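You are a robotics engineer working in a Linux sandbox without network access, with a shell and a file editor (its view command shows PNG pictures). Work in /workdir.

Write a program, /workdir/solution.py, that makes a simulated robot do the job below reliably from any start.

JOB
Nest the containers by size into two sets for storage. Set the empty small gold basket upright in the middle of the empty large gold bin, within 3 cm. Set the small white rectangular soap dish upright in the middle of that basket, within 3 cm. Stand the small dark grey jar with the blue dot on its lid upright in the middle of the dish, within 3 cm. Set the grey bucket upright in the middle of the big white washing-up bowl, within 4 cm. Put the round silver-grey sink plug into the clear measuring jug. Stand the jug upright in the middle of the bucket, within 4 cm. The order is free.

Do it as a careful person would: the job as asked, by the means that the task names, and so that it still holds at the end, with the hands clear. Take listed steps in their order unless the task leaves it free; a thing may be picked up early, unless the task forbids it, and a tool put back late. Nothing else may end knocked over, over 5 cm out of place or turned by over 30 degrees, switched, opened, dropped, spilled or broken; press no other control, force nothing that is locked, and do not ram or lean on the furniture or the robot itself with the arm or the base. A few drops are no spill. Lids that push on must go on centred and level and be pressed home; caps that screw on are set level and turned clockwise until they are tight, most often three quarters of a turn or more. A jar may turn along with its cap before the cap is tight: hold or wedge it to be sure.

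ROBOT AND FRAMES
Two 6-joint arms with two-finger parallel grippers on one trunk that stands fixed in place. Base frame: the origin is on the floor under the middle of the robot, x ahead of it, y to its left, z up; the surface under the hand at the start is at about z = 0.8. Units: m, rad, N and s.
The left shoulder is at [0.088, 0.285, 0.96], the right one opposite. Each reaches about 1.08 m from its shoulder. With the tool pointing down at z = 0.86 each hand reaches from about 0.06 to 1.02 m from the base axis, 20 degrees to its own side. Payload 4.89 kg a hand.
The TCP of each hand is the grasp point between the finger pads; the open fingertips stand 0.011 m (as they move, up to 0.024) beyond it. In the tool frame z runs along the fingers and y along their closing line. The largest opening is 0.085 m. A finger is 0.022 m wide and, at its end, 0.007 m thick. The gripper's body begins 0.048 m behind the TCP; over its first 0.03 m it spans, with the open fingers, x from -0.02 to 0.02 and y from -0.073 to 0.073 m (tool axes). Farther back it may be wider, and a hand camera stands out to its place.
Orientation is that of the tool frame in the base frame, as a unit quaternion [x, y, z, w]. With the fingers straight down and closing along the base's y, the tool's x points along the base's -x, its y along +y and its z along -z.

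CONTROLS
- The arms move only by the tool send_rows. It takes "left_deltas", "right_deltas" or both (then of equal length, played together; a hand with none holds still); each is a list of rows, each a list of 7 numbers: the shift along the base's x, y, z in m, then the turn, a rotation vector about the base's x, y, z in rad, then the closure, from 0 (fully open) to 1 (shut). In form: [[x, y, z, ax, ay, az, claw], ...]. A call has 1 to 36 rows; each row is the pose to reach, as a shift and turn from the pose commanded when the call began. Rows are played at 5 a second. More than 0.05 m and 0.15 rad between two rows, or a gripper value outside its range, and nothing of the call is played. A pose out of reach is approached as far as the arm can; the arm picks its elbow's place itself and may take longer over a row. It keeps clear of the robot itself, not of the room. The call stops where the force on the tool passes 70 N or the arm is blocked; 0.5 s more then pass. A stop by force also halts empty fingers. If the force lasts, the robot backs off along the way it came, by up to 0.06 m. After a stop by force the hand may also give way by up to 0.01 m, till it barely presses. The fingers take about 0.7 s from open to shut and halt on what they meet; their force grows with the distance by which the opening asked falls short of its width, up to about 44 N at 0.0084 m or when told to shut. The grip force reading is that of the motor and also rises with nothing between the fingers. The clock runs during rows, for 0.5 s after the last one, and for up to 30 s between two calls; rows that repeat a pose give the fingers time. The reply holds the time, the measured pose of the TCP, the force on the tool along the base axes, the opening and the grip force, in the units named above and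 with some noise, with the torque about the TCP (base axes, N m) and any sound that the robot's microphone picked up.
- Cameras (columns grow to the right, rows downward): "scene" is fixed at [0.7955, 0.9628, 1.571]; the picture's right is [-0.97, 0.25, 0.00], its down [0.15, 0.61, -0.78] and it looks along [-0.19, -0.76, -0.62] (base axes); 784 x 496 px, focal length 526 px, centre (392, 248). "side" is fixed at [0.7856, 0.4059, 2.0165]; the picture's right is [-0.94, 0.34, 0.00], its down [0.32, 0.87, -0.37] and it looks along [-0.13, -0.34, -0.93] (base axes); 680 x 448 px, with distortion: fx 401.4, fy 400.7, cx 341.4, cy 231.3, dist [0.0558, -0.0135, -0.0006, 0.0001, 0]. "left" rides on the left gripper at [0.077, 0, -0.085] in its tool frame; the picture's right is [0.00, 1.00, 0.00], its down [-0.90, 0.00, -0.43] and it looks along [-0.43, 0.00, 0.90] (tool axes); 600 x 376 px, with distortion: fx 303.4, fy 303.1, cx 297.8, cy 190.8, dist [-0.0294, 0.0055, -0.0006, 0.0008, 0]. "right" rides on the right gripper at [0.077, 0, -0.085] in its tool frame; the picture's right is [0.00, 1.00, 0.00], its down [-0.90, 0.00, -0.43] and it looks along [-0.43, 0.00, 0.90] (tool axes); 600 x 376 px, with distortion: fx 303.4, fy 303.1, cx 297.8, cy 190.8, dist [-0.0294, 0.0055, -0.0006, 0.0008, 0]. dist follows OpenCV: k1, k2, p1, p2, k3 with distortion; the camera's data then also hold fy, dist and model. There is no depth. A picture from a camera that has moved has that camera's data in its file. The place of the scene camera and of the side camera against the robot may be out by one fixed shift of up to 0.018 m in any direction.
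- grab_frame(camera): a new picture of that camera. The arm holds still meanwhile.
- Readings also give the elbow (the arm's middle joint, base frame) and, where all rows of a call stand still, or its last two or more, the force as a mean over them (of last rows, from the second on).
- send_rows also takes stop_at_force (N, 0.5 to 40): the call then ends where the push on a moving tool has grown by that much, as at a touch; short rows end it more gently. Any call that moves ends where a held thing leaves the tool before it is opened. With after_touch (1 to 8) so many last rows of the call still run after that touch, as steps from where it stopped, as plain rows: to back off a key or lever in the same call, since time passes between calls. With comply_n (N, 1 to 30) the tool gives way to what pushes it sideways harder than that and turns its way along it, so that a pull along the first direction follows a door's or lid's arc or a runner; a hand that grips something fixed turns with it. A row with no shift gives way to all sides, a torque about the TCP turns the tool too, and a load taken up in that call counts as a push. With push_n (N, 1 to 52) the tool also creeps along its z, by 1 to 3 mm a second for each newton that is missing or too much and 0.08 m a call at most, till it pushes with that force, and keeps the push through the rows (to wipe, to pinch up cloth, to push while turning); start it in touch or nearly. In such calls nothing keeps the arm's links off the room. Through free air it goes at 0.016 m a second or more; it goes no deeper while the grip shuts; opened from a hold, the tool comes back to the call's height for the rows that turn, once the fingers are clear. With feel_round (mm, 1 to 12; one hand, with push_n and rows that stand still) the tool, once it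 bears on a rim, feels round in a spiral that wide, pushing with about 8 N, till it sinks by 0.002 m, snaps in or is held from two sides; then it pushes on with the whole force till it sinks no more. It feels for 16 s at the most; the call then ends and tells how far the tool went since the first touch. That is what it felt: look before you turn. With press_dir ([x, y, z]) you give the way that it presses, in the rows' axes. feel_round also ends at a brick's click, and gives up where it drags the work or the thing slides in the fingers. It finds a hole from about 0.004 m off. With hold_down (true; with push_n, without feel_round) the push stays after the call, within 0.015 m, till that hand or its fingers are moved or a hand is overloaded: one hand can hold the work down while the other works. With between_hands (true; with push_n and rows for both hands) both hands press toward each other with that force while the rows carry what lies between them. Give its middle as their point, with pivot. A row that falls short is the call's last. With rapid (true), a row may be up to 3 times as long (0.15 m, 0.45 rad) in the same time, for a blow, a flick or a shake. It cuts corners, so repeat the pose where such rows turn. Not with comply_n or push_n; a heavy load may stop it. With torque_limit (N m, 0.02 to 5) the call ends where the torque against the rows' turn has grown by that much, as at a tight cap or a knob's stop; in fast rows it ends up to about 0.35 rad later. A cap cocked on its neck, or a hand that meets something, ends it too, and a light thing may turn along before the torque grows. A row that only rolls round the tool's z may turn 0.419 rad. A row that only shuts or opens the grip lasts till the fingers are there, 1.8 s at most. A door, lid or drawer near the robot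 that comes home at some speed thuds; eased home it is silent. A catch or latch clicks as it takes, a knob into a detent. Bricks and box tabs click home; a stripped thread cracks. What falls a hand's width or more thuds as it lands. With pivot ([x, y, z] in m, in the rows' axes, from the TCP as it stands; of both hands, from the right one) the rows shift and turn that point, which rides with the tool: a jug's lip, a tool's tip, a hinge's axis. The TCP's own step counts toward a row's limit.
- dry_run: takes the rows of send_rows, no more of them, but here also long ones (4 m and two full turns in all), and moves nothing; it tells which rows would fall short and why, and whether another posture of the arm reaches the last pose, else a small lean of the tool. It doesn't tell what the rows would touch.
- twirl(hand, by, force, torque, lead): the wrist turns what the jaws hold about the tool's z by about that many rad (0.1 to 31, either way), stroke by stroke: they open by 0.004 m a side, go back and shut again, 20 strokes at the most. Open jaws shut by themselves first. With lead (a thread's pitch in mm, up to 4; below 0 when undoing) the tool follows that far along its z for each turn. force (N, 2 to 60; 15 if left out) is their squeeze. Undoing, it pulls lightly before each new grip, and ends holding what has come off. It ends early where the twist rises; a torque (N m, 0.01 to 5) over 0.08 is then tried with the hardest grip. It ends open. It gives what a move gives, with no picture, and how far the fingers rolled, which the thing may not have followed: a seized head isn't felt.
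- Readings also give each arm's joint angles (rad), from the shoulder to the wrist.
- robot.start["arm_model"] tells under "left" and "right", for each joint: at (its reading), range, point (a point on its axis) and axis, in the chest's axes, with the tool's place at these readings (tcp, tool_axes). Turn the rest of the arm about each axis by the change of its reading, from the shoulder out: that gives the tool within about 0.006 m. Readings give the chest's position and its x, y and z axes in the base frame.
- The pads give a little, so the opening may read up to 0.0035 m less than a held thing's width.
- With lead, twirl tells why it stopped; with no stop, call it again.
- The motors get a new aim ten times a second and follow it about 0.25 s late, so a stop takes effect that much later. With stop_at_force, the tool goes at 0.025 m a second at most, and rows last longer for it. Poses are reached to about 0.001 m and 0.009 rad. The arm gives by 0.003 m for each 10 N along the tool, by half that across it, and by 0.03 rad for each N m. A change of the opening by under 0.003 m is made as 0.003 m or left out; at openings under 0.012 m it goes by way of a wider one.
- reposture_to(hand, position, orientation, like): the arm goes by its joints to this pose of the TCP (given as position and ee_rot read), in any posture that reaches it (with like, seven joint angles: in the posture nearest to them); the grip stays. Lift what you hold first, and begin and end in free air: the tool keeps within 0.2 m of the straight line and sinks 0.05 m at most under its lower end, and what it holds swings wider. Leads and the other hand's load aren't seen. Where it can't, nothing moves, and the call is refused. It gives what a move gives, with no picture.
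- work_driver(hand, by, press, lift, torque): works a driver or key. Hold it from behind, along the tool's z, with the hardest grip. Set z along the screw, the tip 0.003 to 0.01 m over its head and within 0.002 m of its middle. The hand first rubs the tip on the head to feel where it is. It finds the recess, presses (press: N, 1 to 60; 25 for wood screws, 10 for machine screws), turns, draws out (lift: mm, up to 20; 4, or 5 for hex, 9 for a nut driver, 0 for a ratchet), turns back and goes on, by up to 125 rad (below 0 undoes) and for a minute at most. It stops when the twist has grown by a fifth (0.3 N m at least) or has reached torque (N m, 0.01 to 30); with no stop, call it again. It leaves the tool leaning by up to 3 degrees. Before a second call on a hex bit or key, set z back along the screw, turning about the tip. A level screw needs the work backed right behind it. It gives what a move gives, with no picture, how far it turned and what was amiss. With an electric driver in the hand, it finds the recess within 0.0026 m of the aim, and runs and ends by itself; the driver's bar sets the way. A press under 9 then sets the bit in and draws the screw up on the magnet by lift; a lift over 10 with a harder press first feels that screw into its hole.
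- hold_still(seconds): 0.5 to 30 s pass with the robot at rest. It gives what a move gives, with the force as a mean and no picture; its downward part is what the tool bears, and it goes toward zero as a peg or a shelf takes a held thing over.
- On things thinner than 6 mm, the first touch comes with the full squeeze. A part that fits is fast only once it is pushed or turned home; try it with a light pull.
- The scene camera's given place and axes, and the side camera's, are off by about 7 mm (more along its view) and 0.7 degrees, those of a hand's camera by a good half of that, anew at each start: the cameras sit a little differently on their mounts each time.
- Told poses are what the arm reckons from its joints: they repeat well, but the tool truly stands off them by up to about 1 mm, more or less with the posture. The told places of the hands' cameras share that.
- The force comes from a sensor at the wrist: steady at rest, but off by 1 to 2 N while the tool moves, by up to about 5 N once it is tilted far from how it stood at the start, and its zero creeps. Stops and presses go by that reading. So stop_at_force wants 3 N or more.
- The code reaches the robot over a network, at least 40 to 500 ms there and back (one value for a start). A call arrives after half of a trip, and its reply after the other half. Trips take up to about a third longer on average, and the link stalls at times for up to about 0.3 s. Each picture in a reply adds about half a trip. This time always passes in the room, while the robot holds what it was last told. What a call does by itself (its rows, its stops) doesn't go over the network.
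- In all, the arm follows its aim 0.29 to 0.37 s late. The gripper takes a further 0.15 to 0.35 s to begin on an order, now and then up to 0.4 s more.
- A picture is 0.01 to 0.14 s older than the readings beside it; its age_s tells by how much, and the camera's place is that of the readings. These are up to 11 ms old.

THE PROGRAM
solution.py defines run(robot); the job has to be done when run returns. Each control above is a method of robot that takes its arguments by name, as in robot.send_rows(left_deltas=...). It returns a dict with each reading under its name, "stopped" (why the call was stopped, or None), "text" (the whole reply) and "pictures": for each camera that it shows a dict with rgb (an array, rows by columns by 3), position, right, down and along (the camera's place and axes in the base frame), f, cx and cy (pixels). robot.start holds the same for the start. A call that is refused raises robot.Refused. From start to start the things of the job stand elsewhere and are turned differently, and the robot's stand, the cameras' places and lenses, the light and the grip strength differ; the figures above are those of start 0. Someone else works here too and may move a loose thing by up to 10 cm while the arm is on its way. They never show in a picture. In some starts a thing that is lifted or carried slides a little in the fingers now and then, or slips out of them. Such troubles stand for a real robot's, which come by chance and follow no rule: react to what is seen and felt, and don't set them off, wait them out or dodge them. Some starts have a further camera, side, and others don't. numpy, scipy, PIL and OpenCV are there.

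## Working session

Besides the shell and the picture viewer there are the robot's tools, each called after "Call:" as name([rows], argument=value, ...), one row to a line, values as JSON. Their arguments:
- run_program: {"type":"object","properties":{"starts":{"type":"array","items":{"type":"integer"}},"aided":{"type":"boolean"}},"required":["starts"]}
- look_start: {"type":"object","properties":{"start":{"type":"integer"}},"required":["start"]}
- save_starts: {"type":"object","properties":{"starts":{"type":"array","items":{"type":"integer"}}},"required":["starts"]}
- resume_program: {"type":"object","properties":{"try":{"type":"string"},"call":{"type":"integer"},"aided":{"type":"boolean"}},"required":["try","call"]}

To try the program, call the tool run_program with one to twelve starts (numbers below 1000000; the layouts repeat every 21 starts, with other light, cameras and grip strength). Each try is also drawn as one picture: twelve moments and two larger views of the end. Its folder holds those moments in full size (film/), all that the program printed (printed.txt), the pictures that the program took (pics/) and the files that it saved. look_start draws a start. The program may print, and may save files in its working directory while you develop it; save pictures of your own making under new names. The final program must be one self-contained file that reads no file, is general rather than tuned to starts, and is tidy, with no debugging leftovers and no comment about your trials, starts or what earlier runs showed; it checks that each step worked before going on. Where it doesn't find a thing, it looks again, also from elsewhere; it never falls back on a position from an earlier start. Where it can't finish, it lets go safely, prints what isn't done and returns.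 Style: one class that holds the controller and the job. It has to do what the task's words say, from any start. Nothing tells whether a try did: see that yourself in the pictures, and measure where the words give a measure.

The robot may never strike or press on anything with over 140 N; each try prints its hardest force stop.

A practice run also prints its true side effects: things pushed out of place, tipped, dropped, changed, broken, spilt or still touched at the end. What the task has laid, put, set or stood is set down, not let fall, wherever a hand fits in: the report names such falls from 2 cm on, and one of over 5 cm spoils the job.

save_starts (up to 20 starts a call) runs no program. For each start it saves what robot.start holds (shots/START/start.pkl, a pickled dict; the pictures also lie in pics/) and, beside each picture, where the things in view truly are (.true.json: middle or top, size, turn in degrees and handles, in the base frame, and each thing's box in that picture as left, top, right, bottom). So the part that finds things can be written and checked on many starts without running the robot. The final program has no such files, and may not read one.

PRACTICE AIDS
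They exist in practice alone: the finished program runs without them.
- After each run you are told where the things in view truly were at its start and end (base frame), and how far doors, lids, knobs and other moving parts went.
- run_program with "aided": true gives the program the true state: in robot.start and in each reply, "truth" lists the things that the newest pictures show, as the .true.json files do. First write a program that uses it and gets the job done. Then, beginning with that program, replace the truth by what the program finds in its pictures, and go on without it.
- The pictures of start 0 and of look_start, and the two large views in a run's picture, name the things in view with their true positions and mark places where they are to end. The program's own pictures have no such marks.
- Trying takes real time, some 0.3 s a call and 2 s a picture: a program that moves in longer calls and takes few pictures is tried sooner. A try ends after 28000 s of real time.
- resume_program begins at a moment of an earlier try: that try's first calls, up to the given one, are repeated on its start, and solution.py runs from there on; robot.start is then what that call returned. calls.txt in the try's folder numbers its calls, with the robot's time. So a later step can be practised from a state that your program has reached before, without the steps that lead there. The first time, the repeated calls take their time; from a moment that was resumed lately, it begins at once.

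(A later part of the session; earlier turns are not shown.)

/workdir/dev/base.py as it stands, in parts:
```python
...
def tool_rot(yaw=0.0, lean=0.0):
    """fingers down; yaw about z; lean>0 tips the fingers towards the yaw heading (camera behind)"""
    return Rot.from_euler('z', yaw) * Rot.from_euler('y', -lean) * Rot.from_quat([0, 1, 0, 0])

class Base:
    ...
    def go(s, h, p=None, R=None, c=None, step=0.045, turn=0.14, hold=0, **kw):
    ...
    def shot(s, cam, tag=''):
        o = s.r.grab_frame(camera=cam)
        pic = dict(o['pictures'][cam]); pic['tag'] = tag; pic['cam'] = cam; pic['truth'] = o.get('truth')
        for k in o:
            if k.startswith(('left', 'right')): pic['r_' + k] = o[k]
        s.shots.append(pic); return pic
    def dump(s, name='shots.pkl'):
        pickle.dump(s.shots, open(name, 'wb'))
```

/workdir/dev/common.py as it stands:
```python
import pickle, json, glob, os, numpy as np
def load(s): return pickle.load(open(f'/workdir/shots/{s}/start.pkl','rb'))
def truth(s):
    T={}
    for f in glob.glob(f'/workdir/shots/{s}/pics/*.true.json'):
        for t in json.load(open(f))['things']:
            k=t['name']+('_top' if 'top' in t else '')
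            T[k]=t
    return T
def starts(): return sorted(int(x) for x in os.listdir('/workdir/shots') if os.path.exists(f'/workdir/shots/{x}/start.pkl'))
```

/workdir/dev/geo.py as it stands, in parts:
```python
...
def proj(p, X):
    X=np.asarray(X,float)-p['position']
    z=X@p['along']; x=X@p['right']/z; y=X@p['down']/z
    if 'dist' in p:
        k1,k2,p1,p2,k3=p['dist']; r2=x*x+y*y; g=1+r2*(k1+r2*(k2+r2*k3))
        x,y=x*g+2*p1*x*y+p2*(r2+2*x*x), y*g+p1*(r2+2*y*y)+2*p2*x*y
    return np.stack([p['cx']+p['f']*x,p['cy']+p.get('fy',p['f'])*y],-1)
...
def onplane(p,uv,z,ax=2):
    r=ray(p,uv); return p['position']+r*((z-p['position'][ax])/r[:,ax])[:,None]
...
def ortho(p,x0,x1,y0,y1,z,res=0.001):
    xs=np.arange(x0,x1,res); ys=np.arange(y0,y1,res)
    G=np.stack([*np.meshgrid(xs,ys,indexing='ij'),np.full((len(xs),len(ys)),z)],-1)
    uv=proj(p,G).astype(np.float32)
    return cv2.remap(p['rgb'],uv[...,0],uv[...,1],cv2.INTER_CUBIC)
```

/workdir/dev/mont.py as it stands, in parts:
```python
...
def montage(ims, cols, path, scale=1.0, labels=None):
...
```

Call:
run_program(starts=[0])

```text
start 0: the program ran to its end; ended at 79 s after 52 calls; force stops 0; side effects: none; picture: runs/004_start0/film.png
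truly, at the start (base frame, m): tape basket middle [0.467, 0.532, 0.859], turned -90.0 degrees; party goods bin top [1.05, 0.23, 0.803], turned -91.0 degrees; soap dish middle [0.381, 0.178, 0.81], turned -90.0 degrees; tape basket top [0.467, 0.532, 0.803], turned -90.0 degrees; cleaning putty jar middle [0.55, 0.28, 0.835], turned -90.0 degrees; soap dish top [0.381, 0.178, 0.805], turned -90.0 degrees; bucket middle [0.97, -0.08, 0.932], turned -90.0 degrees; basin top [0.565, -0.184, 0.804], turned 179.0 degrees; plug middle [0.786, -0.487, 0.813], turned 134.0 degrees; measuring jug middle [0.685, 0.15, 0.872], turned 0.0 degrees; bucket top [0.97, -0.08, 0.804], turned -90.0 degrees; cleaning putty jar lid middle [0.55, 0.28, 0.869], turned -90.0 degrees; washing up bowl middle [0.565, -0.184, 0.875], turned 179.0 degrees; bucket handle middle [0.837, -0.08, 1.038], turned to 93.0 degrees (shut 93.0, open -93.0); cleaning rag middle [0.684, 0.321, 0.805], its own corners [[0.62, 0.388, 0.801], [0.619, 0.385, 0.803], [0.616, 0.383, 0.805], [0.625, 0.389, 0.808]], 27% lying open; cleaning rag middle [0.67, 0.576, 0.836], its own corners [[0.7, 0.649, 0.806], [0.696, 0.646, 0.805], [0.692, 0.646, 0.804], [0.682, 0.649, 0.804]], 11% lying open
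truly, at the end (base frame, m): tape basket middle [0.467, 0.532, 0.859], turned -90.0 degrees; party goods bin top [1.05, 0.23, 0.803], turned -91.0 degrees; soap dish middle [0.381, 0.178, 0.81], turned -90.0 degrees; tape basket top [0.467, 0.532, 0.803], turned -90.0 degrees; cleaning putty jar middle [0.55, 0.28, 0.835], turned -90.0 degrees; soap dish top [0.381, 0.178, 0.805], turned -90.0 degrees; bucket middle [0.97, -0.08, 0.932], turned -90.0 degrees; basin top [0.563, -0.183, 0.804], turned 179.0 degrees; plug middle [0.786, -0.487, 0.813], turned 134.0 degrees; measuring jug middle [0.685, 0.15, 0.872], turned 0.0 degrees; bucket top [0.97, -0.08, 0.804], turned -90.0 degrees; tealight middle [0.82, -0.39, 0.808], turned -10.0 degrees; tealight middle [0.832, -0.345, 0.808], turned -50.0 degrees; tealight middle [0.82, -0.3, 0.808], turned -90.0 degrees; bucket handle middle [0.837, -0.08, 1.038], turned to 93.0 degrees (shut 93.0, open -93.0); cleaning rag middle [0.749, -0.679, 0.915], its own corners [[0.69, -0.608, 0.911], [0.688, -0.611, 0.913], [0.685, -0.612, 0.915], [0.695, -0.607, 0.918]], 27% lying open
truly, parts that move: bucket handle turns from 93 (shut) to -93 (open) degrees: 93 at the start, 93 to 93 on the way, 93 at the end; staple remover handle turns from 0 (shut) to 16 (open) degrees: -0 at the start, -0 to -0 on the way, -0 at the end
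1, 1.0503] F [-0.2, 0.1, 0.3] M [-0.02, -0.03, -0.01] w 0.0853 0.0 stop None []
left t 26.5 to [0.67 0.38 0.98] at [0.6699, 0.3803, 0.9801] F [0.2, 0.4, 0.8] M [0.03, 0.02, 0.0] w 0.0853 0.0 stop None []
left t 30.1 to [0.7  0.3  1.25] at [0.6997, 0.2999, 1.25] F [-0.4, 0.5, -0.1] M [-0.06, -0.06, 0.01] w 0.0853 0.0 stop None []
left t 32.1 to [0.85 0.25 1.18] at [0.8499, 0.2493, 1.18] F [0.4, -0.3, 0.5] M [0.05, 0.07, 0.02] w 0.0853 0.1 stop None []
left t 34.9 to [0.8  0.4  1.22] at [0.7999, 0.4001, 1.2203] F [0.0, -0.1, 0.2] M [0.03, 0.01, 0.03] w 0.0853 0.0 stop None []
left t 37.7 to [0.8  0.25 1.2 ] at [0.7996, 0.2498, 1.2002] F [-0.1, 0.0, -0.1] M [0.01, -0.03, 0.0] w 0.0853 0.0 stop None []
left t 40.3 to [0.9  0.25 1.2 ] at [0.8998, 0.2502, 1.2001] F [0.6, -0.6, 1.1] M [0.09, 0.16, 0.08] w 0.0853 0.1 stop None []
left t 42.1 to [0.97 0.25 1.1 ] at [0.9695, 0.2497, 1.1002] F [1.4, -0.7, 1.2] M [0.12, 0.28, 0.11] w 0.0853 0.1 stop None []
left t 45.1 to [0.7 0.3 1.2] at [0.6998, 0.2997, 1.2001] F [0.3, 0.2, 0.1] M [-0.01, 0.04, 0.01] w 0.0853 0.1 stop None []
left t 48.0 to [0.45 0.45 1.25] at [0.4499, 0.4499, 1.2497] F [0.0, -0.3, -0.5] M [0.08, -0.01, -0.01] w 0.0853 0.0 stop None []
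right t 49.9 to [ 0.55 -0.3   1.25] at [0.5498, -0.2998, 1.2495] F [0.2, 0.3, -0.4] M [-0.05, 0.06, 0.05] w 0.0853 0.0 stop None []
right t 52.9 to [ 0.55 -0.35  1.15] at [0.5498, -0.3504, 1.1501] F [0.2, 0.3, -0.1] M [-0.04, 0.04, 0.0] w 0.0853 0.0 stop None []
right t 56.0 to [ 0.7  -0.45  1.1 ] at [0.7, -0.4502, 1.1] F [0.1, -0.1, -0.2] M [0.0, 0.02, 0.01] w 0.0853 0.1 stop None []
right t 59.6 to [ 0.76 -0.44  0.95] at [0.7602, -0.4401, 0.95] F [0.0, 0.2, 0.2] M [-0.03, 0.01, 0.0] w 0.0853 0.1 stop None []
right t 61.6 to [ 0.76 -0.4   0.9 ] at [0.7596, -0.4, 0.8997] F [0.5, -0.6, 0.3] M [0.04, 0.1, 0.0] w 0.0853 0.0 stop None []
right t 65.9 to [ 0.7 -0.3  1.2] at [0.6994, -0.2998, 1.2003] F [0.0, -0.1, -0.3] M [0.06, 0.0, -0.02] w 0.0853 0.1 stop None []
right t 68.3 to [ 0.8  -0.15  1.2 ] at [0.8, -0.1498, 1.1996] F [0.1, -0.4, -0.2] M [0.06, 0.01, -0.03] w 0.0853 0.0 stop None []
right t 73.3 to [ 0.9  -0.15  1.18] at [0.8998, -0.1504, 1.18] F [-0.6, 0.0, 0.0] M [0.04, -0.07, -0.09] w 0.0853 0.1 stop None []
right t 76.3 to [ 0.7 -0.3  1.2] at [0.6994, -0.3, 1.1997] F [0.2, 0.4, 0.0] M [-0.05, 0.04, 0.0] w 0.0853 0.0 stop None []
right t 78.8 to [ 0.8  -0.38  1.1 ] at [0.7996, -0.3798, 1.1001] F [-0.5, 0.6, 0.0] M [0.04, -0.1, -0.14] w 0.0853 0.0 stop None []
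```

```bash
cd /workdir/dev; python3 -c "
from common import *; from mont import *
S=pickle.load(open('../runs/004_start0/shots.pkl','rb'))
montage([s['rgb'] for s in S],4,'../view/a.png',scale=0.8,labels=list(range(len(S))))
"
```

```text
(no output)
```

View /workdir/view/a.png

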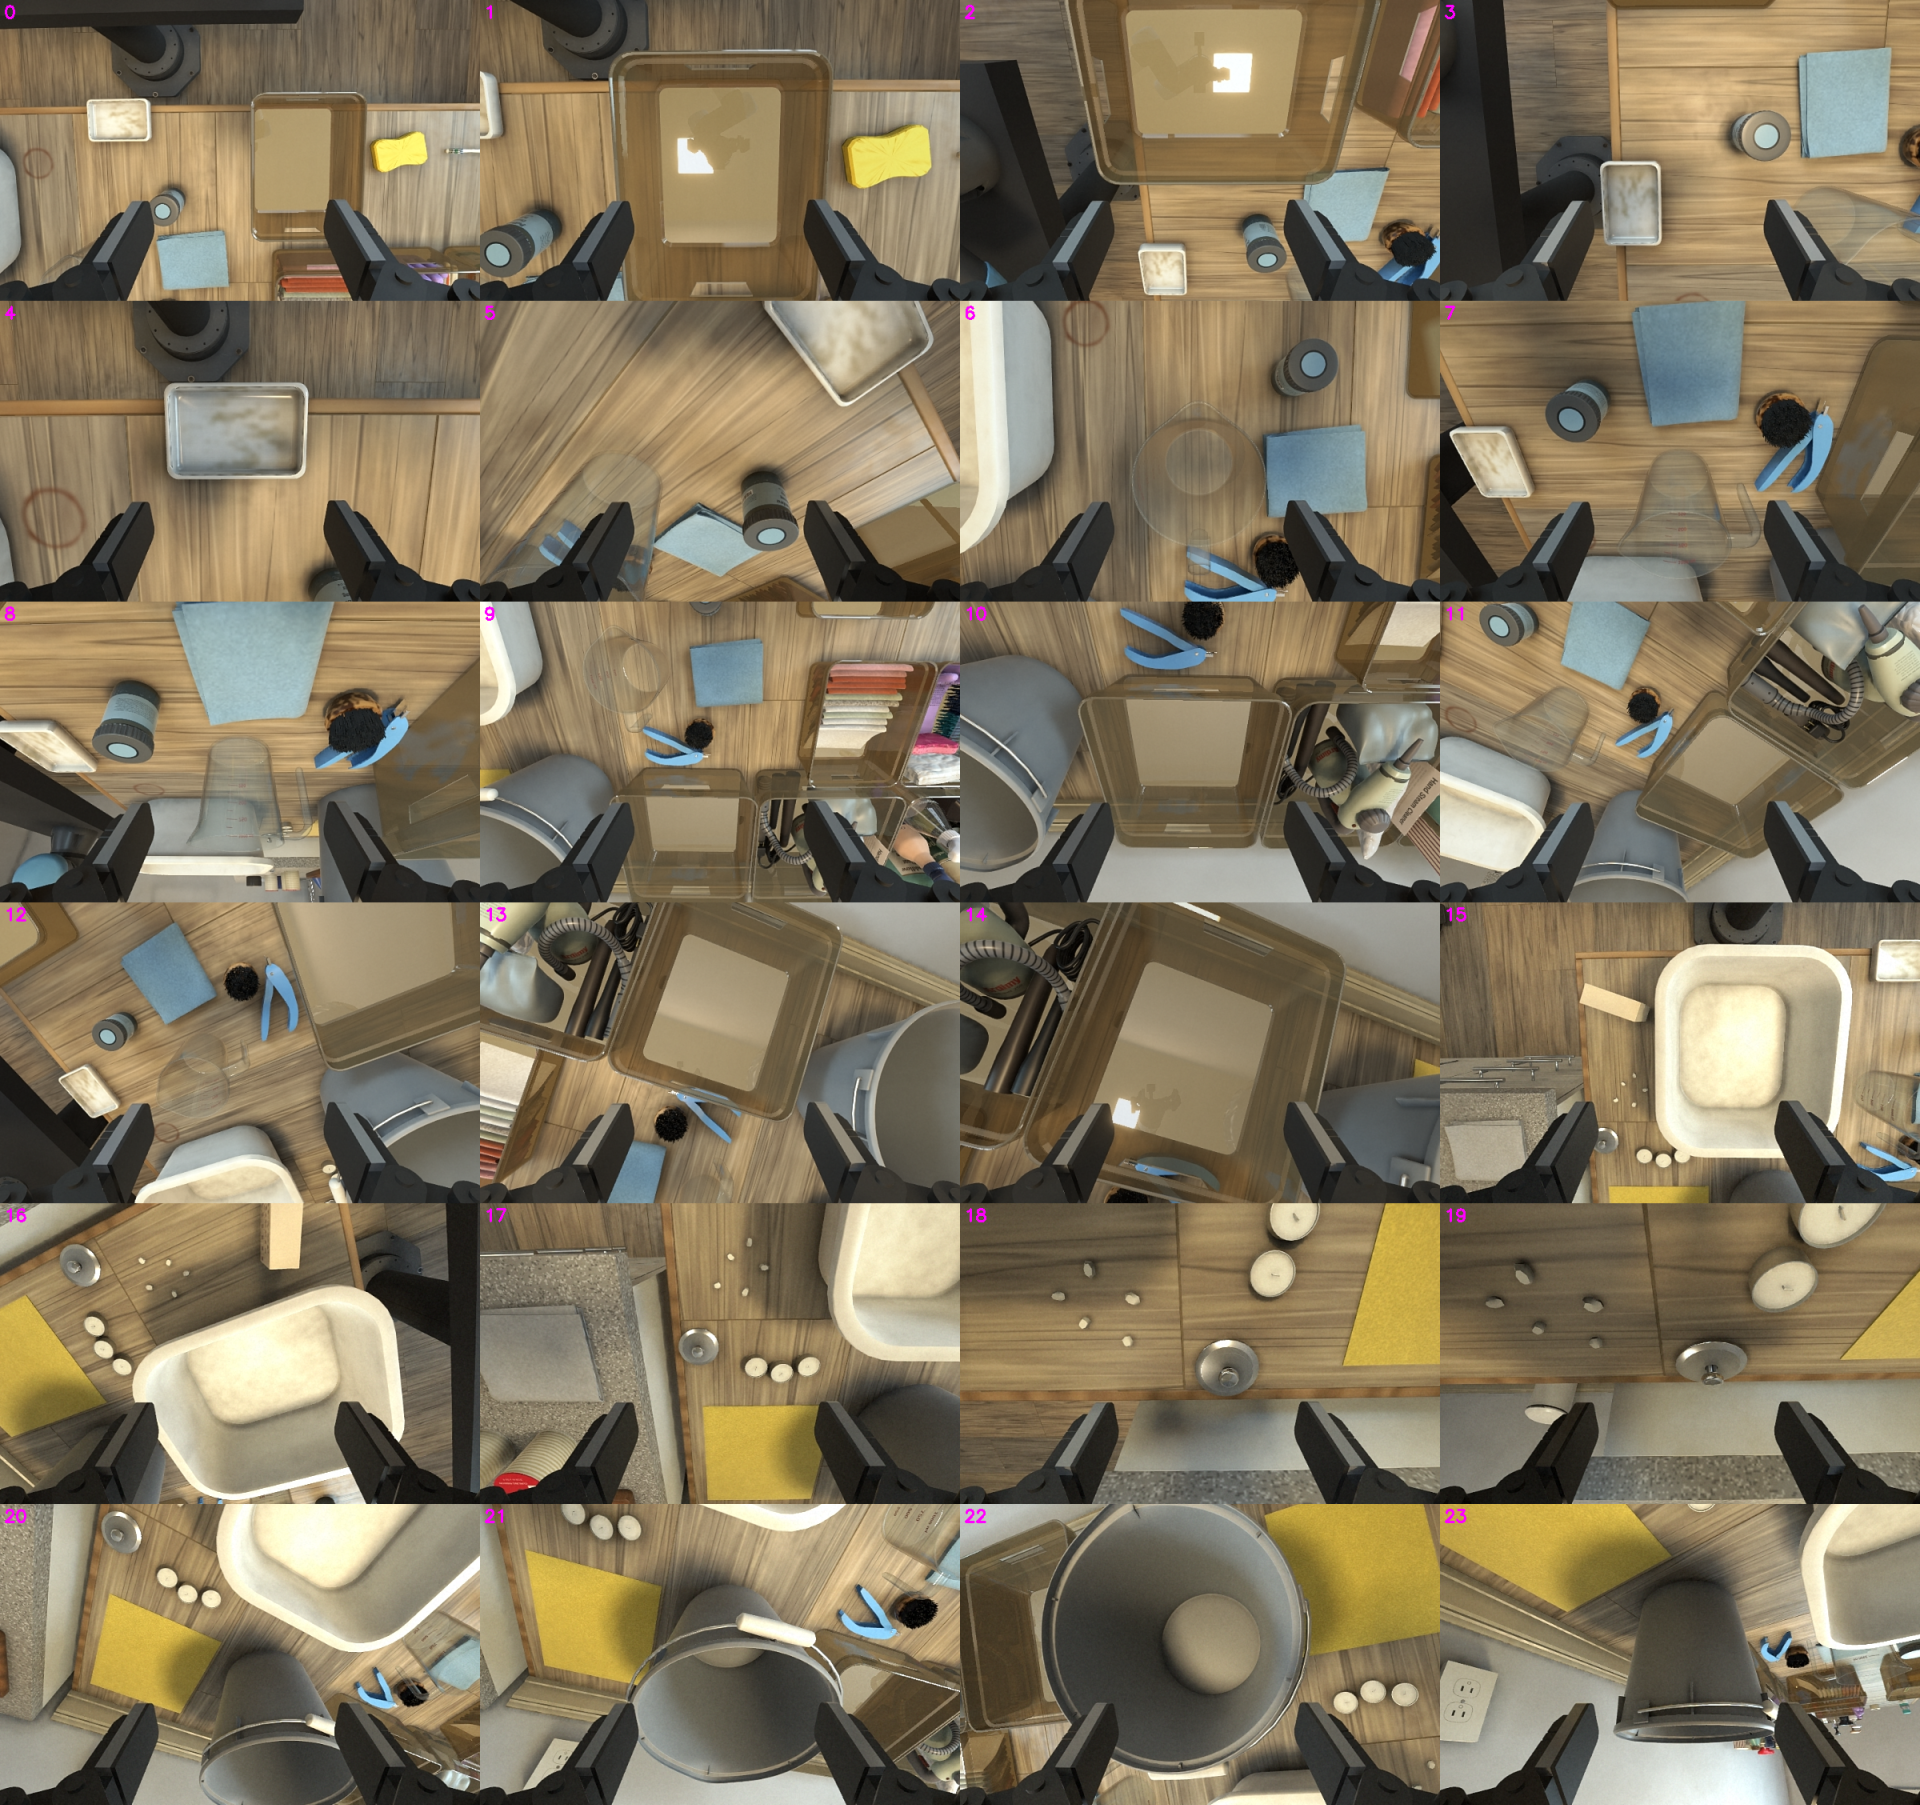

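```bash
cd /workdir/dev; cat > calib.py <<'E'
import numpy as np, cv2
from scipy.spatial.transform import Rotation as Rot
from scipy.optimize import least_squares
from geo import *
def corrected(p,c):
    A=np.stack([p['right'],p['down'],p['along']],1)
    B=A@Rot.from_rotvec(c[3:6]).as_matrix()
    q=dict(p); q['position']=p['position']+A@c[:3]; q['right'],q['down'],q['along']=B.T
    return q
def fingermask(p):
    m=np.ones(p['rgb'].shape[:2],np.uint8)*255
    cv2.fillPoly(m,[np.array([[0,330],[100,300],[150,240],[200,240],[200,320],[150,376],[0,376]]),np.array([[600,330],[500,300],[450,240],[395,240],[395,320],[450,376],[600,376]])],0)
    m[:3]=0;m[-3:]=0;m[:,:3]=0;m[:,-3:]=0
    return m
def matches(S,box,res=0.001):
    O=[];M=[]
    for p in S:
        g=cv2.cvtColor(ortho(p,*box,0.8,res),cv2.COLOR_RGB2GRAY).astype(np.float32)
        g=np.log(g+20); g=cv2.GaussianBlur(g,(0,0),1.0)-cv2.GaussianBlur(g,(0,0),5)
        q=dict(p); q['rgb']=fingermask(p); m=ortho(q,*box,0.8,res)>250
        O.append(g); M.append(cv2.erode(m.astype(np.uint8),np.ones((41,41)),borderValue=0))
    out=[]
    h,s=20,18
    for i in range(len(S)):
        for j in range(i+1,len(S)):
            m=M[i]&M[j]; m[:h+s]=0;m[-h-s:]=0;m[:,:h+s]=0;m[:,-h-s:]=0
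            pts=cv2.goodFeaturesToTrack(np.clip(O[i],-.05,.05),80,0.001,20,mask=m,blockSize=21)
            if pts is None: continue
            for u,v in pts.reshape(-1,2).astype(int):
                c=cv2.matchTemplate(O[j][v-h-s:v+h+s+1,u-h-s:u+h+s+1],O[i][v-h:v+h+1,u-h:u+h+1],cv2.TM_CCOEFF_NORMED)
                _,b,_,(x,y)=cv2.minMaxLoc(c)
                if b<0.75 or not(0<x<2*s and 0<y<2*s): continue
                dx=(c[y,x-1]-c[y,x+1])/(2*(c[y,x-1]-2*b+c[y,x+1])); dy=(c[y-1,x]-c[y+1,x])/(2*(c[y-1,x]-2*b+c[y+1,x]))
                A=[box[0]+v*res,box[2]+u*res,0.8]; B=[box[0]+(v+y-s+dy)*res,box[2]+(u+x-s+dx)*res,0.8]
                out.append((i,j,*proj(S[i],A),*proj(S[j],B)))
    return np.array(out)
def calib(S,box):
    m=matches(S,box)
    def res(c):
        Q=[corrected(p,c) for p in S]; A=np.zeros((len(m),3));B=A.copy()
        for k,q in enumerate(Q):
            a=m[:,0]==k;b=m[:,1]==k
            if a.any():A[a]=onplane(q,m[a,2:4],0.8+c[6])
            if b.any():B[b]=onplane(q,m[b,4:6],0.8+c[6])
        return np.r_[(A-B)[:,:2].ravel()*1000,c[:3]/0.01,c[3:6]/0.02,c[6]/0.005]
    c=np.zeros(7)
    for fs in (5,2,0.7): c=least_squares(res,c,loss='cauchy',f_scale=fs,x_scale=0.001).x
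    r=np.abs(res(c)[:-7]); print(len(m),'median',np.median(np.abs(res(c*0)[:-7])),np.median(r),np.round(c[:3]*1000,1),np.round(np.degrees(c[3:6]),2),c[6])
    return c
if __name__=='__main__':
    import pickle
    S=pickle.load(open('../runs/004_start0/shots.pkl','rb'))
    L=S[:15];R=S[15:]
    cl=calib(L,(0.3,1.0,-0.05,0.7)); cr=calib(R,(0.3,1.1,-0.55,0.2))
    calib([L[0],L[3],L[6],L[7]],(0.3,1.0,-0.05,0.7))
    pickle.dump([corrected(p,cl) for p in L]+[corrected(p,cr) for p in R],open('s0cal.pkl','wb'))
E
time python3 calib.py
```

```text
2178 median 3.764096004424844 0.8445303936809312 [ 0.7 -1.9  1. ] [ 0.21 -0.08  0.36] -0.0010415721286635682
1050 median 3.889695452702513 0.5966119617212828 [-1.8 -0.3  6.3] [ 0.12 -0.51  0.55] 0.0008332728730604437
252 median 3.897416185396685 0.9148332665811221 [ 3.  -1.1  1.1] [ 0.2  -0.36  0.48] 0.003990675909537353
real	0m9.557s
user	0m9.548s
sys	0m1.039s
```

```bash
cd /workdir/dev; cat > meas.py <<'E'
from common import *; from mont import *; from geo import *
S=pickle.load(open('s0cal.pkl','rb'))
def grid(im,x0,y0,res,cx,cy,step=0.05):
    im=im.copy()
    for k in range(-8,9):
        u=int(round((cy+k*step-y0)/res)); v=int(round((cx+k*step-x0)/res))
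        for j in range(-8,9):
            v=int(round((cx+j*step-x0)/res)); cv2.circle(im,(u,v),1,(255,0,0),-1)
    return im
def stack(ids,c,hx,hy,z,res):
    box=(c[0]-hx,c[0]+hx,c[1]-hy,c[1]+hy)
    return [ortho(S[i],*box,z,res) for i in ids],box
def rgbmix(ims):
    g=[cv2.cvtColor(i,cv2.COLOR_RGB2GRAY).astype(np.float32) for i in ims]
    g=[np.clip(128+6*(cv2.GaussianBlur(a,(0,0),0.8)-cv2.GaussianBlur(a,(0,0),4)),0,255) for a in g]
    return np.dstack(g).astype(np.uint8)
E
python3 -c "
from meas import *
ims=[]
for z in (0.803,0.95,0.96,0.97,0.98,0.99):
    o,b=stack([10,13,9],(1.05,0.23),0.22,0.2,z,0.0007)
    ims.append(grid(rgbmix(o),b[0],b[2],0.0007,1.05,0.23))
montage(ims,3,'../view/a.png',labels=(0.803,0.95,0.96,0.97,0.98,0.99))
"
```

```text
(no output)
```

View /workdir/view/a.png

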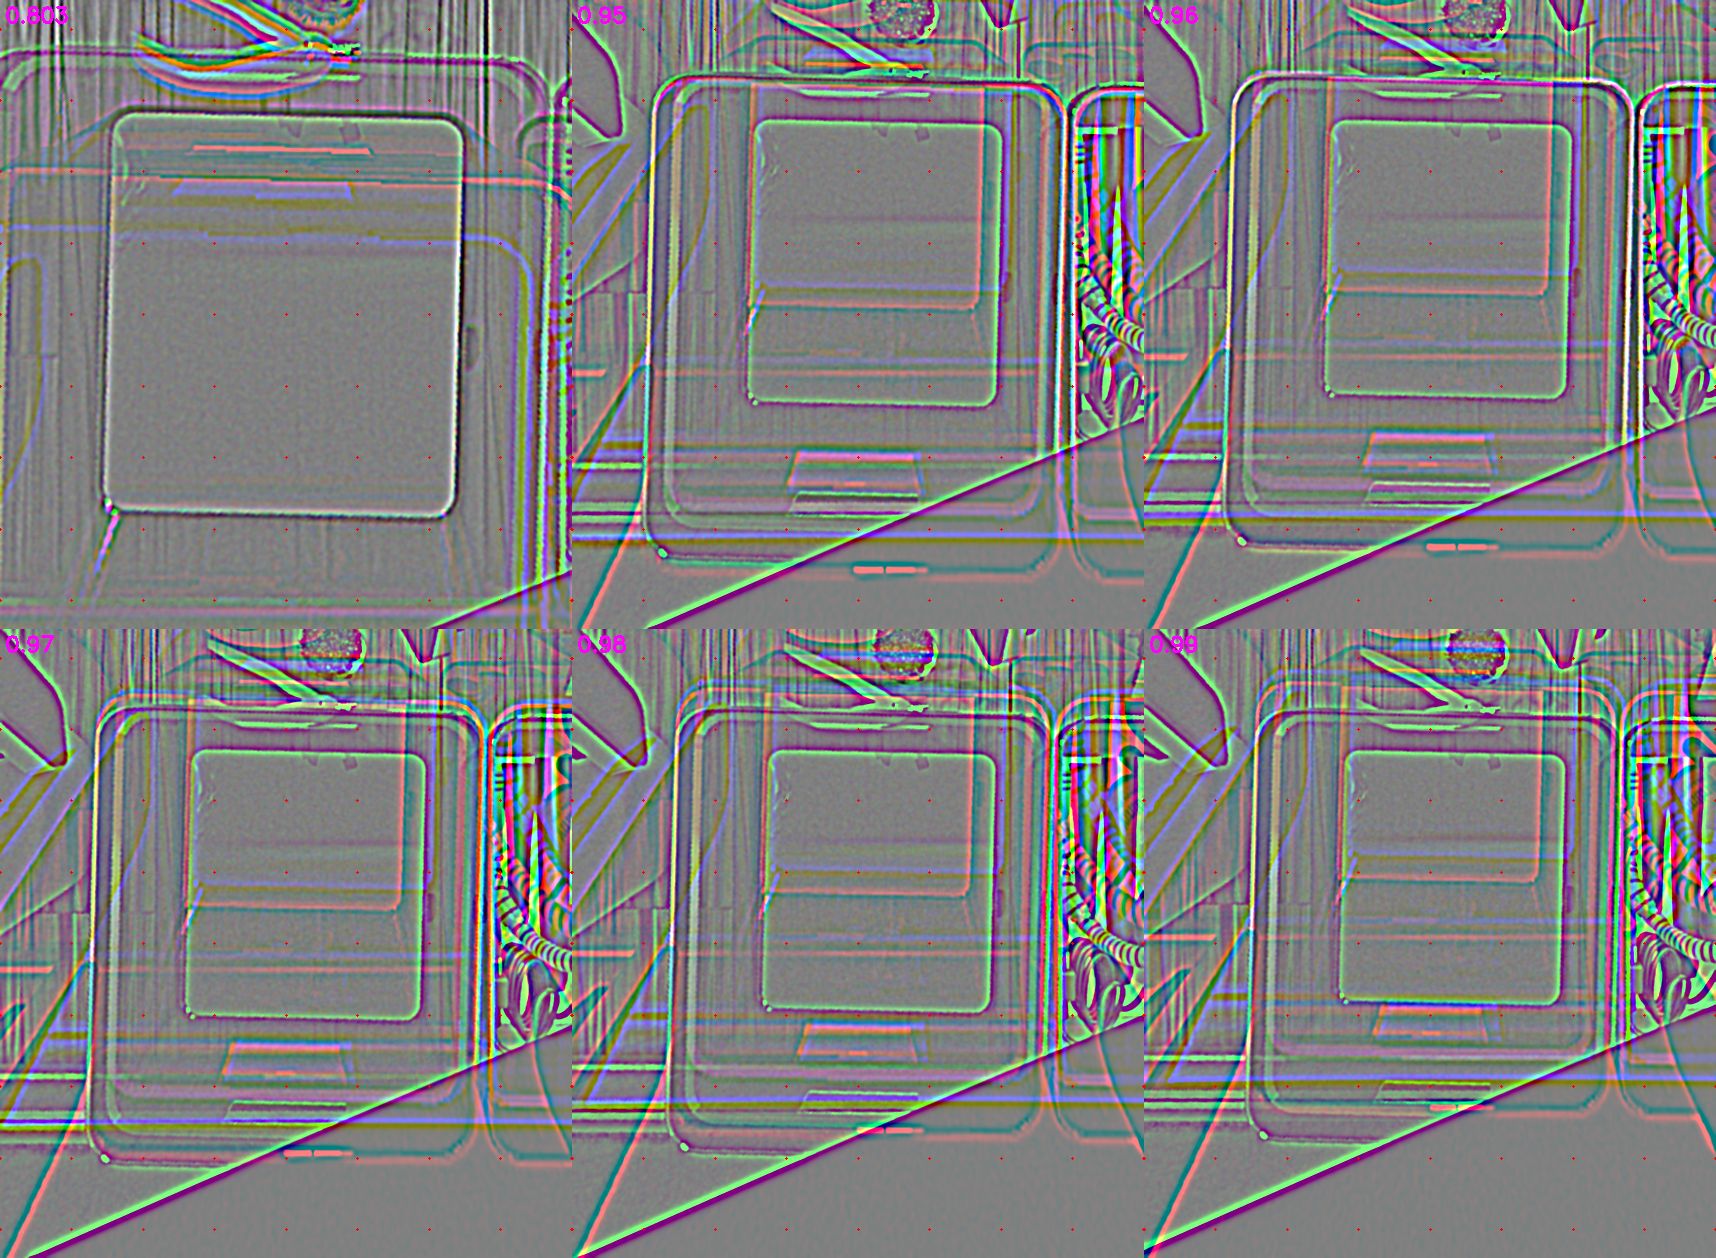

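```bash
cd /workdir/dev; cat >> meas.py <<'E'
from calib import fingermask
def rrect(a,b,r,n=200):
    # half sizes a (x), b (y), corner radius r -> points, normals
    th=np.linspace(0,2*np.pi,2000,endpoint=False)
    P=[];N=[]
    L=[2*(b-r),np.pi*r/2,2*(a-r),np.pi*r/2]*2; tot=sum(L)
    for s in (np.arange(n)+.5)*tot/n:
        k=0
        while s>L[k]: s-=L[k];k+=1
        q=k//2; ang=q*np.pi/2+(s/r if k%2 else 0)
        cs=np.array([[1,1],[-1,1],[-1,-1],[1,-1]])[q]*[a-r,b-r]
        nn=np.array([np.cos(ang),np.sin(ang)]); t=np.array([-nn[1],nn[0]])
        P.append(cs+r*nn+(0 if k%2 else t*(s-L[k])));N.append(nn)
    return np.array(P),np.array(N)
def section(ids,c,yaw,a,b,r,ds,zs,sel=None):
    P,N=rrect(a,b,r); R=np.array([[np.cos(yaw),-np.sin(yaw)],[np.sin(yaw),np.cos(yaw)]])
    if sel is not None: k=sel(P,N); P=P[k];N=N[k]
    P=P@R.T+c;N=N@R.T
    acc=np.zeros((len(zs),len(ds)));cnt=acc+1e-9
    for i in ids:
        p=S[i]; g=np.log(p['rgb'].astype(np.float32).mean(2)+15); fm=fingermask(p)
        for k,z in enumerate(zs):
            X=np.concatenate([P[:,None]+N[:,None]*ds[None,:,None],np.full((len(P),len(ds),1),z)],-1)
            uv=proj(p,X).astype(np.float32)
            v=cv2.remap(g,uv[...,0],uv[...,1],cv2.INTER_CUBIC); m=(cv2.remap(fm,uv[...,0],uv[...,1],cv2.INTER_NEAREST)>0)&((X-p['position'])@p['along']>0.03)
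            px=np.linalg.norm(np.gradient(uv,axis=1),axis=-1)+1e-6
            d=np.abs(np.gradient(v,axis=1))/px
            acc[k]+=(np.minimum(d,0.06)*m).sum(0);cnt[k]+=m.sum(0)
    return acc/cnt
def show(A,ds,zs,a,title):
    A=(A-A.min())/(A.max()-A.min()); im=cv2.applyColorMap((A*255).astype(np.uint8),cv2.COLORMAP_VIRIDIS)[::-1,:,::-1]
    im=cv2.resize(im,(400,400),interpolation=cv2.INTER_LINEAR)
    for d in np.arange(np.ceil((a+ds[0])*200)/200,a+ds[-1],0.005):
        u=int((d-a-ds[0])/(ds[-1]-ds[0])*399); cv2.line(im,(u,392),(u,399),(255,255,255),1); cv2.putText(im,'%d'%round(d*1000),(u-10,388),0,0.35,(255,255,255))
    for z in np.arange(np.ceil(zs[0]*200)/200,zs[-1],0.005):
        v=int(399-(z-zs[0])/(zs[-1]-zs[0])*399); cv2.line(im,(0,v),(8,v),(255,255,255),1); cv2.putText(im,'%d'%round(z*1000),(10,v+4),0,0.35,(255,255,255))
    cv2.putText(im,title,(120,15),0,0.5,(255,255,255)); return im
E
python3 -c "
from meas import *
ims=[]
def do(t,ids,c,yaw,a,b,r,z,sel=None,w=0.02):
    ds=np.linspace(-w,w,81); zs=np.linspace(z-w,z+w,61)
    ims.append(show(section(ids,np.array(c),np.radians(yaw),a,b,r,ds,zs,sel),ds,zs,a,t))
do('bin rim x',[9,10,11,12,13,14],(1.05,.23),-1,.160,.1435-.006,.025,.955,lambda P,N:abs(N[:,0])>.9)
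do('bin rim y',[9,10,11,12,13,14],(1.05,.23),89,.1375,.16,.025,.955,lambda P,N:abs(N[:,0])>.9)
do('basket rim x',[0,1,2],(.467,.532),0,.1175,.088,.022,.91)
do('basket floor x',[0,1,2],(.467,.532),0,.1065,.0785,.012,.81)
do('dish x',[0,2,3,4,5,7],(.381,.178),0,.0425,.0625,.012,.815)
do('jar',[0,1,2,3,5,6,7,8,11,12],(.55,.28),0,.022,.022,.0219,.87)
do('jug rim',[3,5,6,7,8,9,11,12],(.67,.15),0,.058,.058,.0579,.94)
do('jug foot',[3,5,6,7,8,9,11,12],(.67,.15),0,.045,.045,.0449,.81)
do('bowl rim x',[15,16,17,20,12,11],(.565,-.184),-1,.168,.148,.07,.945,w=0.025)
do('bowl floor x',[15,16,20],(.565,-.184),-1,.13,.11,.04,.815,w=0.025)
do('bucket rim',[9,10,13,20,21,22,23],(.97,-.08),0,.13,.13,.1299,1.05)
do('plug',[15,16,17,18,19,20],(.786,-.487),0,.02,.02,.0199,.815)
montage(ims,4,'../view/a.png')
"
```

```text
(no output)
```

View /workdir/view/a.png

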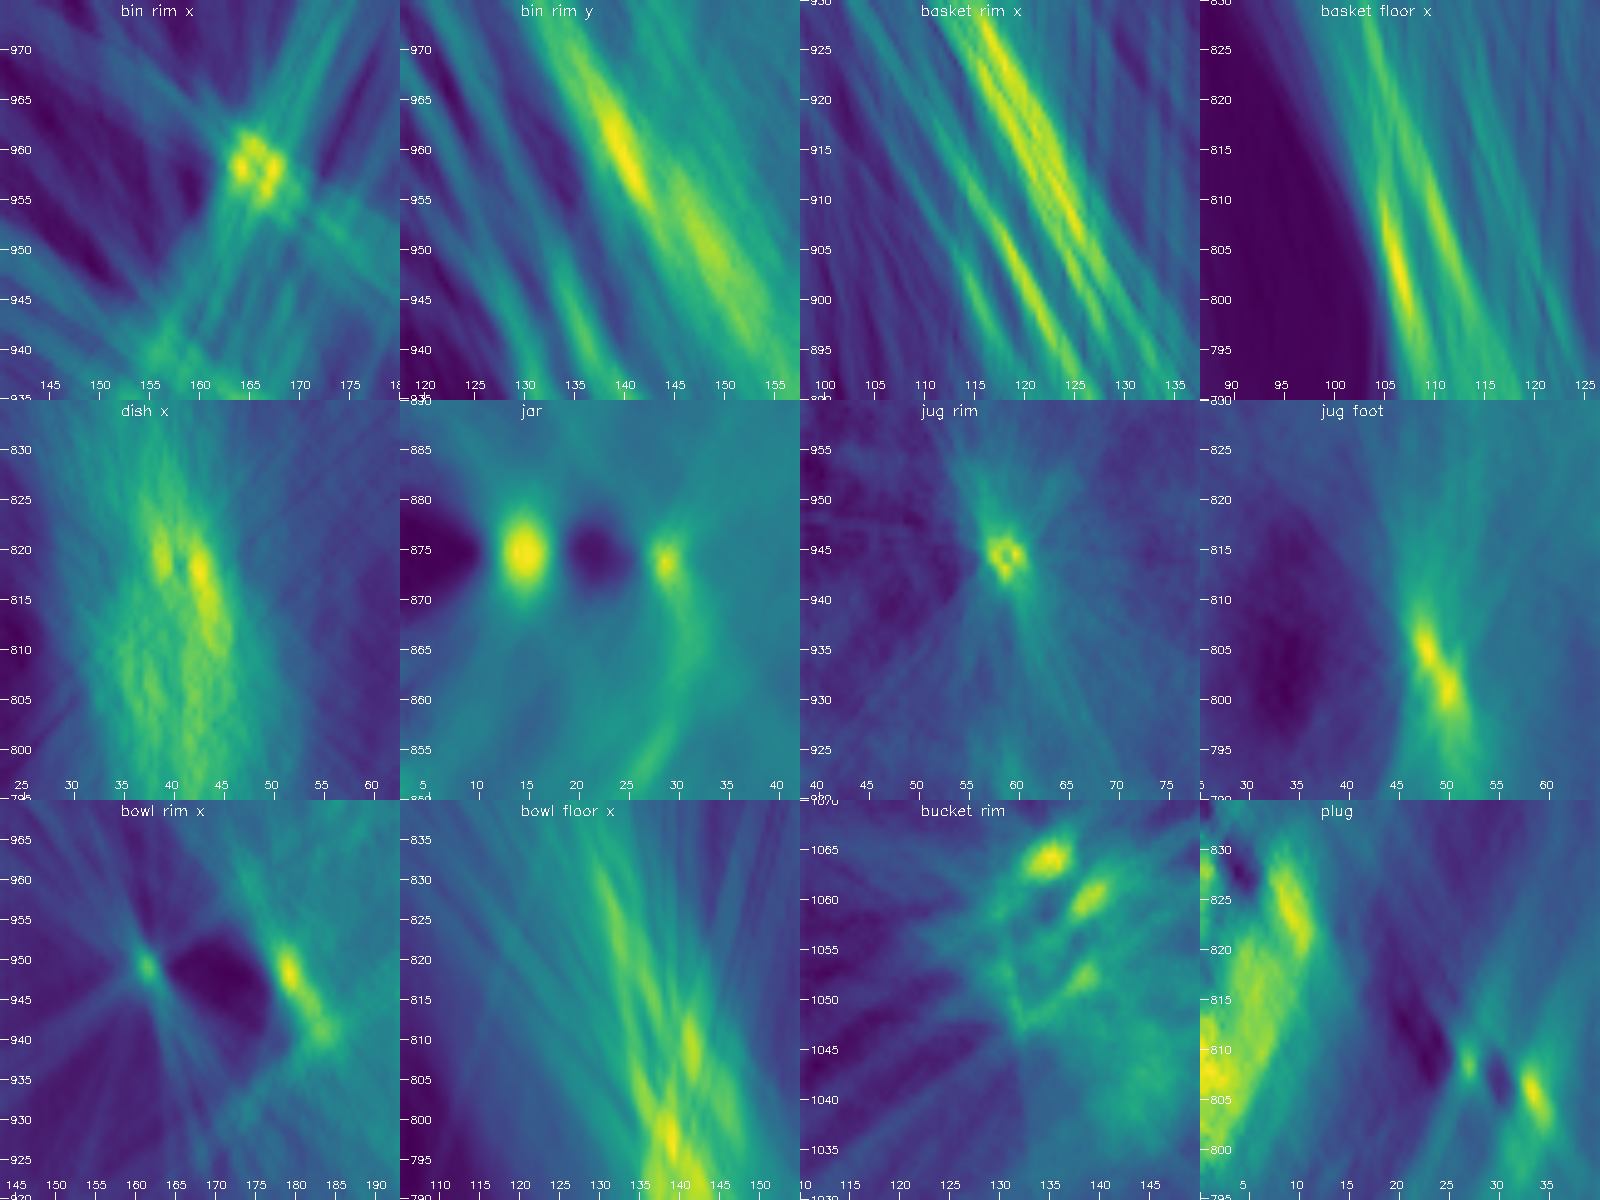

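```bash
cd /workdir; cat >> dev/base.py <<'E'
    def tr(s, cam='side', names=()):
        o = s.shot(cam); T = {t['name']: t for t in o['truth'] if 'centre' in t}
        for n in names:
            t = T.get(n); print('   TRUE', n, t and (t['centre'], t.get('yaw'), t.get('tilt'), t.get('foot_top_z')))
        return T
    def weigh(s, h):
        o = s.r.hold_still(seconds=0.6); print('   weigh', o[h + '_ft_force'], o[h + '_moment'], o[h + '_width'], o[h + '_grasp_force']); return o
    def grip(s, h, c):
        return s.go(h, c=c, hold=1)
def op(w): return 1 - w / 0.085
def trot(yaw, lean=0, roll=0): return Rot.from_euler('z', yaw) * Rot.from_euler('x', roll) * Rot.from_euler('y', -lean) * Rot.from_quat([0, 1, 0, 0])
V = lambda *a: np.array(a, float)
E
cat dev/base.py > solution.py; cat >> solution.py <<'E'

def run(robot):
    b = Base(robot); h = 'left'
    dish = V(0.381, 0.178); bas = V(0.467, 0.532); jar = V(0.55, 0.28); binc = V(1.05, 0.23)
    b.go('right', [0.45, -0.4, 1.25], tool_rot(0, 0))
    R = trot(-np.pi / 2, -0.14)
    g = dish + [0.0405, -0.01]
    b.go(h, [*g, 0.9], R, op(0.03)); b.weigh(h)
    b.go(h, [*g, 0.833], step=0.02, hold=1)
    b.grip(h, 1); b.weigh(h)
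    b.go(h, [*g, 0.96], step=0.02); b.weigh(h); b.tr('left', ['soap dish'])
    g = bas + [0.0405 - 0.004, -0.01]
    b.go(h, [*g, 0.96], step=0.03); b.tr('left', ['soap dish'])
    b.go(h, [*g, 0.85], step=0.02, hold=1); b.weigh(h)
    b.go(h, [*g, 0.825], step=0.005, stop_at_force=3); b.weigh(h)
    b.grip(h, op(0.016)); b.go(h, [*g, 0.98], step=0.02); b.tr('left', ['soap dish', 'tape basket'])
    R = trot(-np.pi / 2, 0)
    b.go(h, [*jar, 0.98], R, 0); b.weigh(h)
    b.go(h, [*jar, 0.84], step=0.02, hold=1); b.grip(h, 1)
    b.go(h, [*jar, 0.98], step=0.02); b.weigh(h); b.tr('left', ['cleaning putty jar', 'cleaning putty jar lid'])
    g = bas + [-0.004, 0]
    b.go(h, [*g, 0.98], step=0.03); b.tr('left', ['cleaning putty jar', 'cleaning putty jar lid'])
    b.go(h, [*g, 0.865], step=0.02, hold=1); b.weigh(h)
    b.go(h, [*g, 0.835], step=0.005, stop_at_force=3); b.weigh(h)
    b.grip(h, op(0.075)); b.go(h, [*g, 1.0], step=0.02); b.tr('left', ['cleaning putty jar', 'soap dish', 'tape basket'])
    # basket: right wall, fingers leaning back, then half a turn
    names = ['cleaning putty jar', 'soap dish', 'tape basket']
    R = trot(0, -0.44, 0.0)
    g = bas + [0.02, -0.089]
    b.go(h, [*g, 0.98], R, op(0.04)); b.weigh(h); b.tr('left', names)
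    b.go(h, [*g, 0.907], step=0.02, hold=1); b.grip(h, 1); b.weigh(h); b.tr('left', names)
    b.go(h, [*g, 0.95], step=0.01); b.weigh(h); b.tr('left', names)
    b.go(h, [*g, 1.0], step=0.02); b.weigh(h); b.tr('left', names); b.tr('scene', names)
    b.dump()
E
```

```text
(no output)
```

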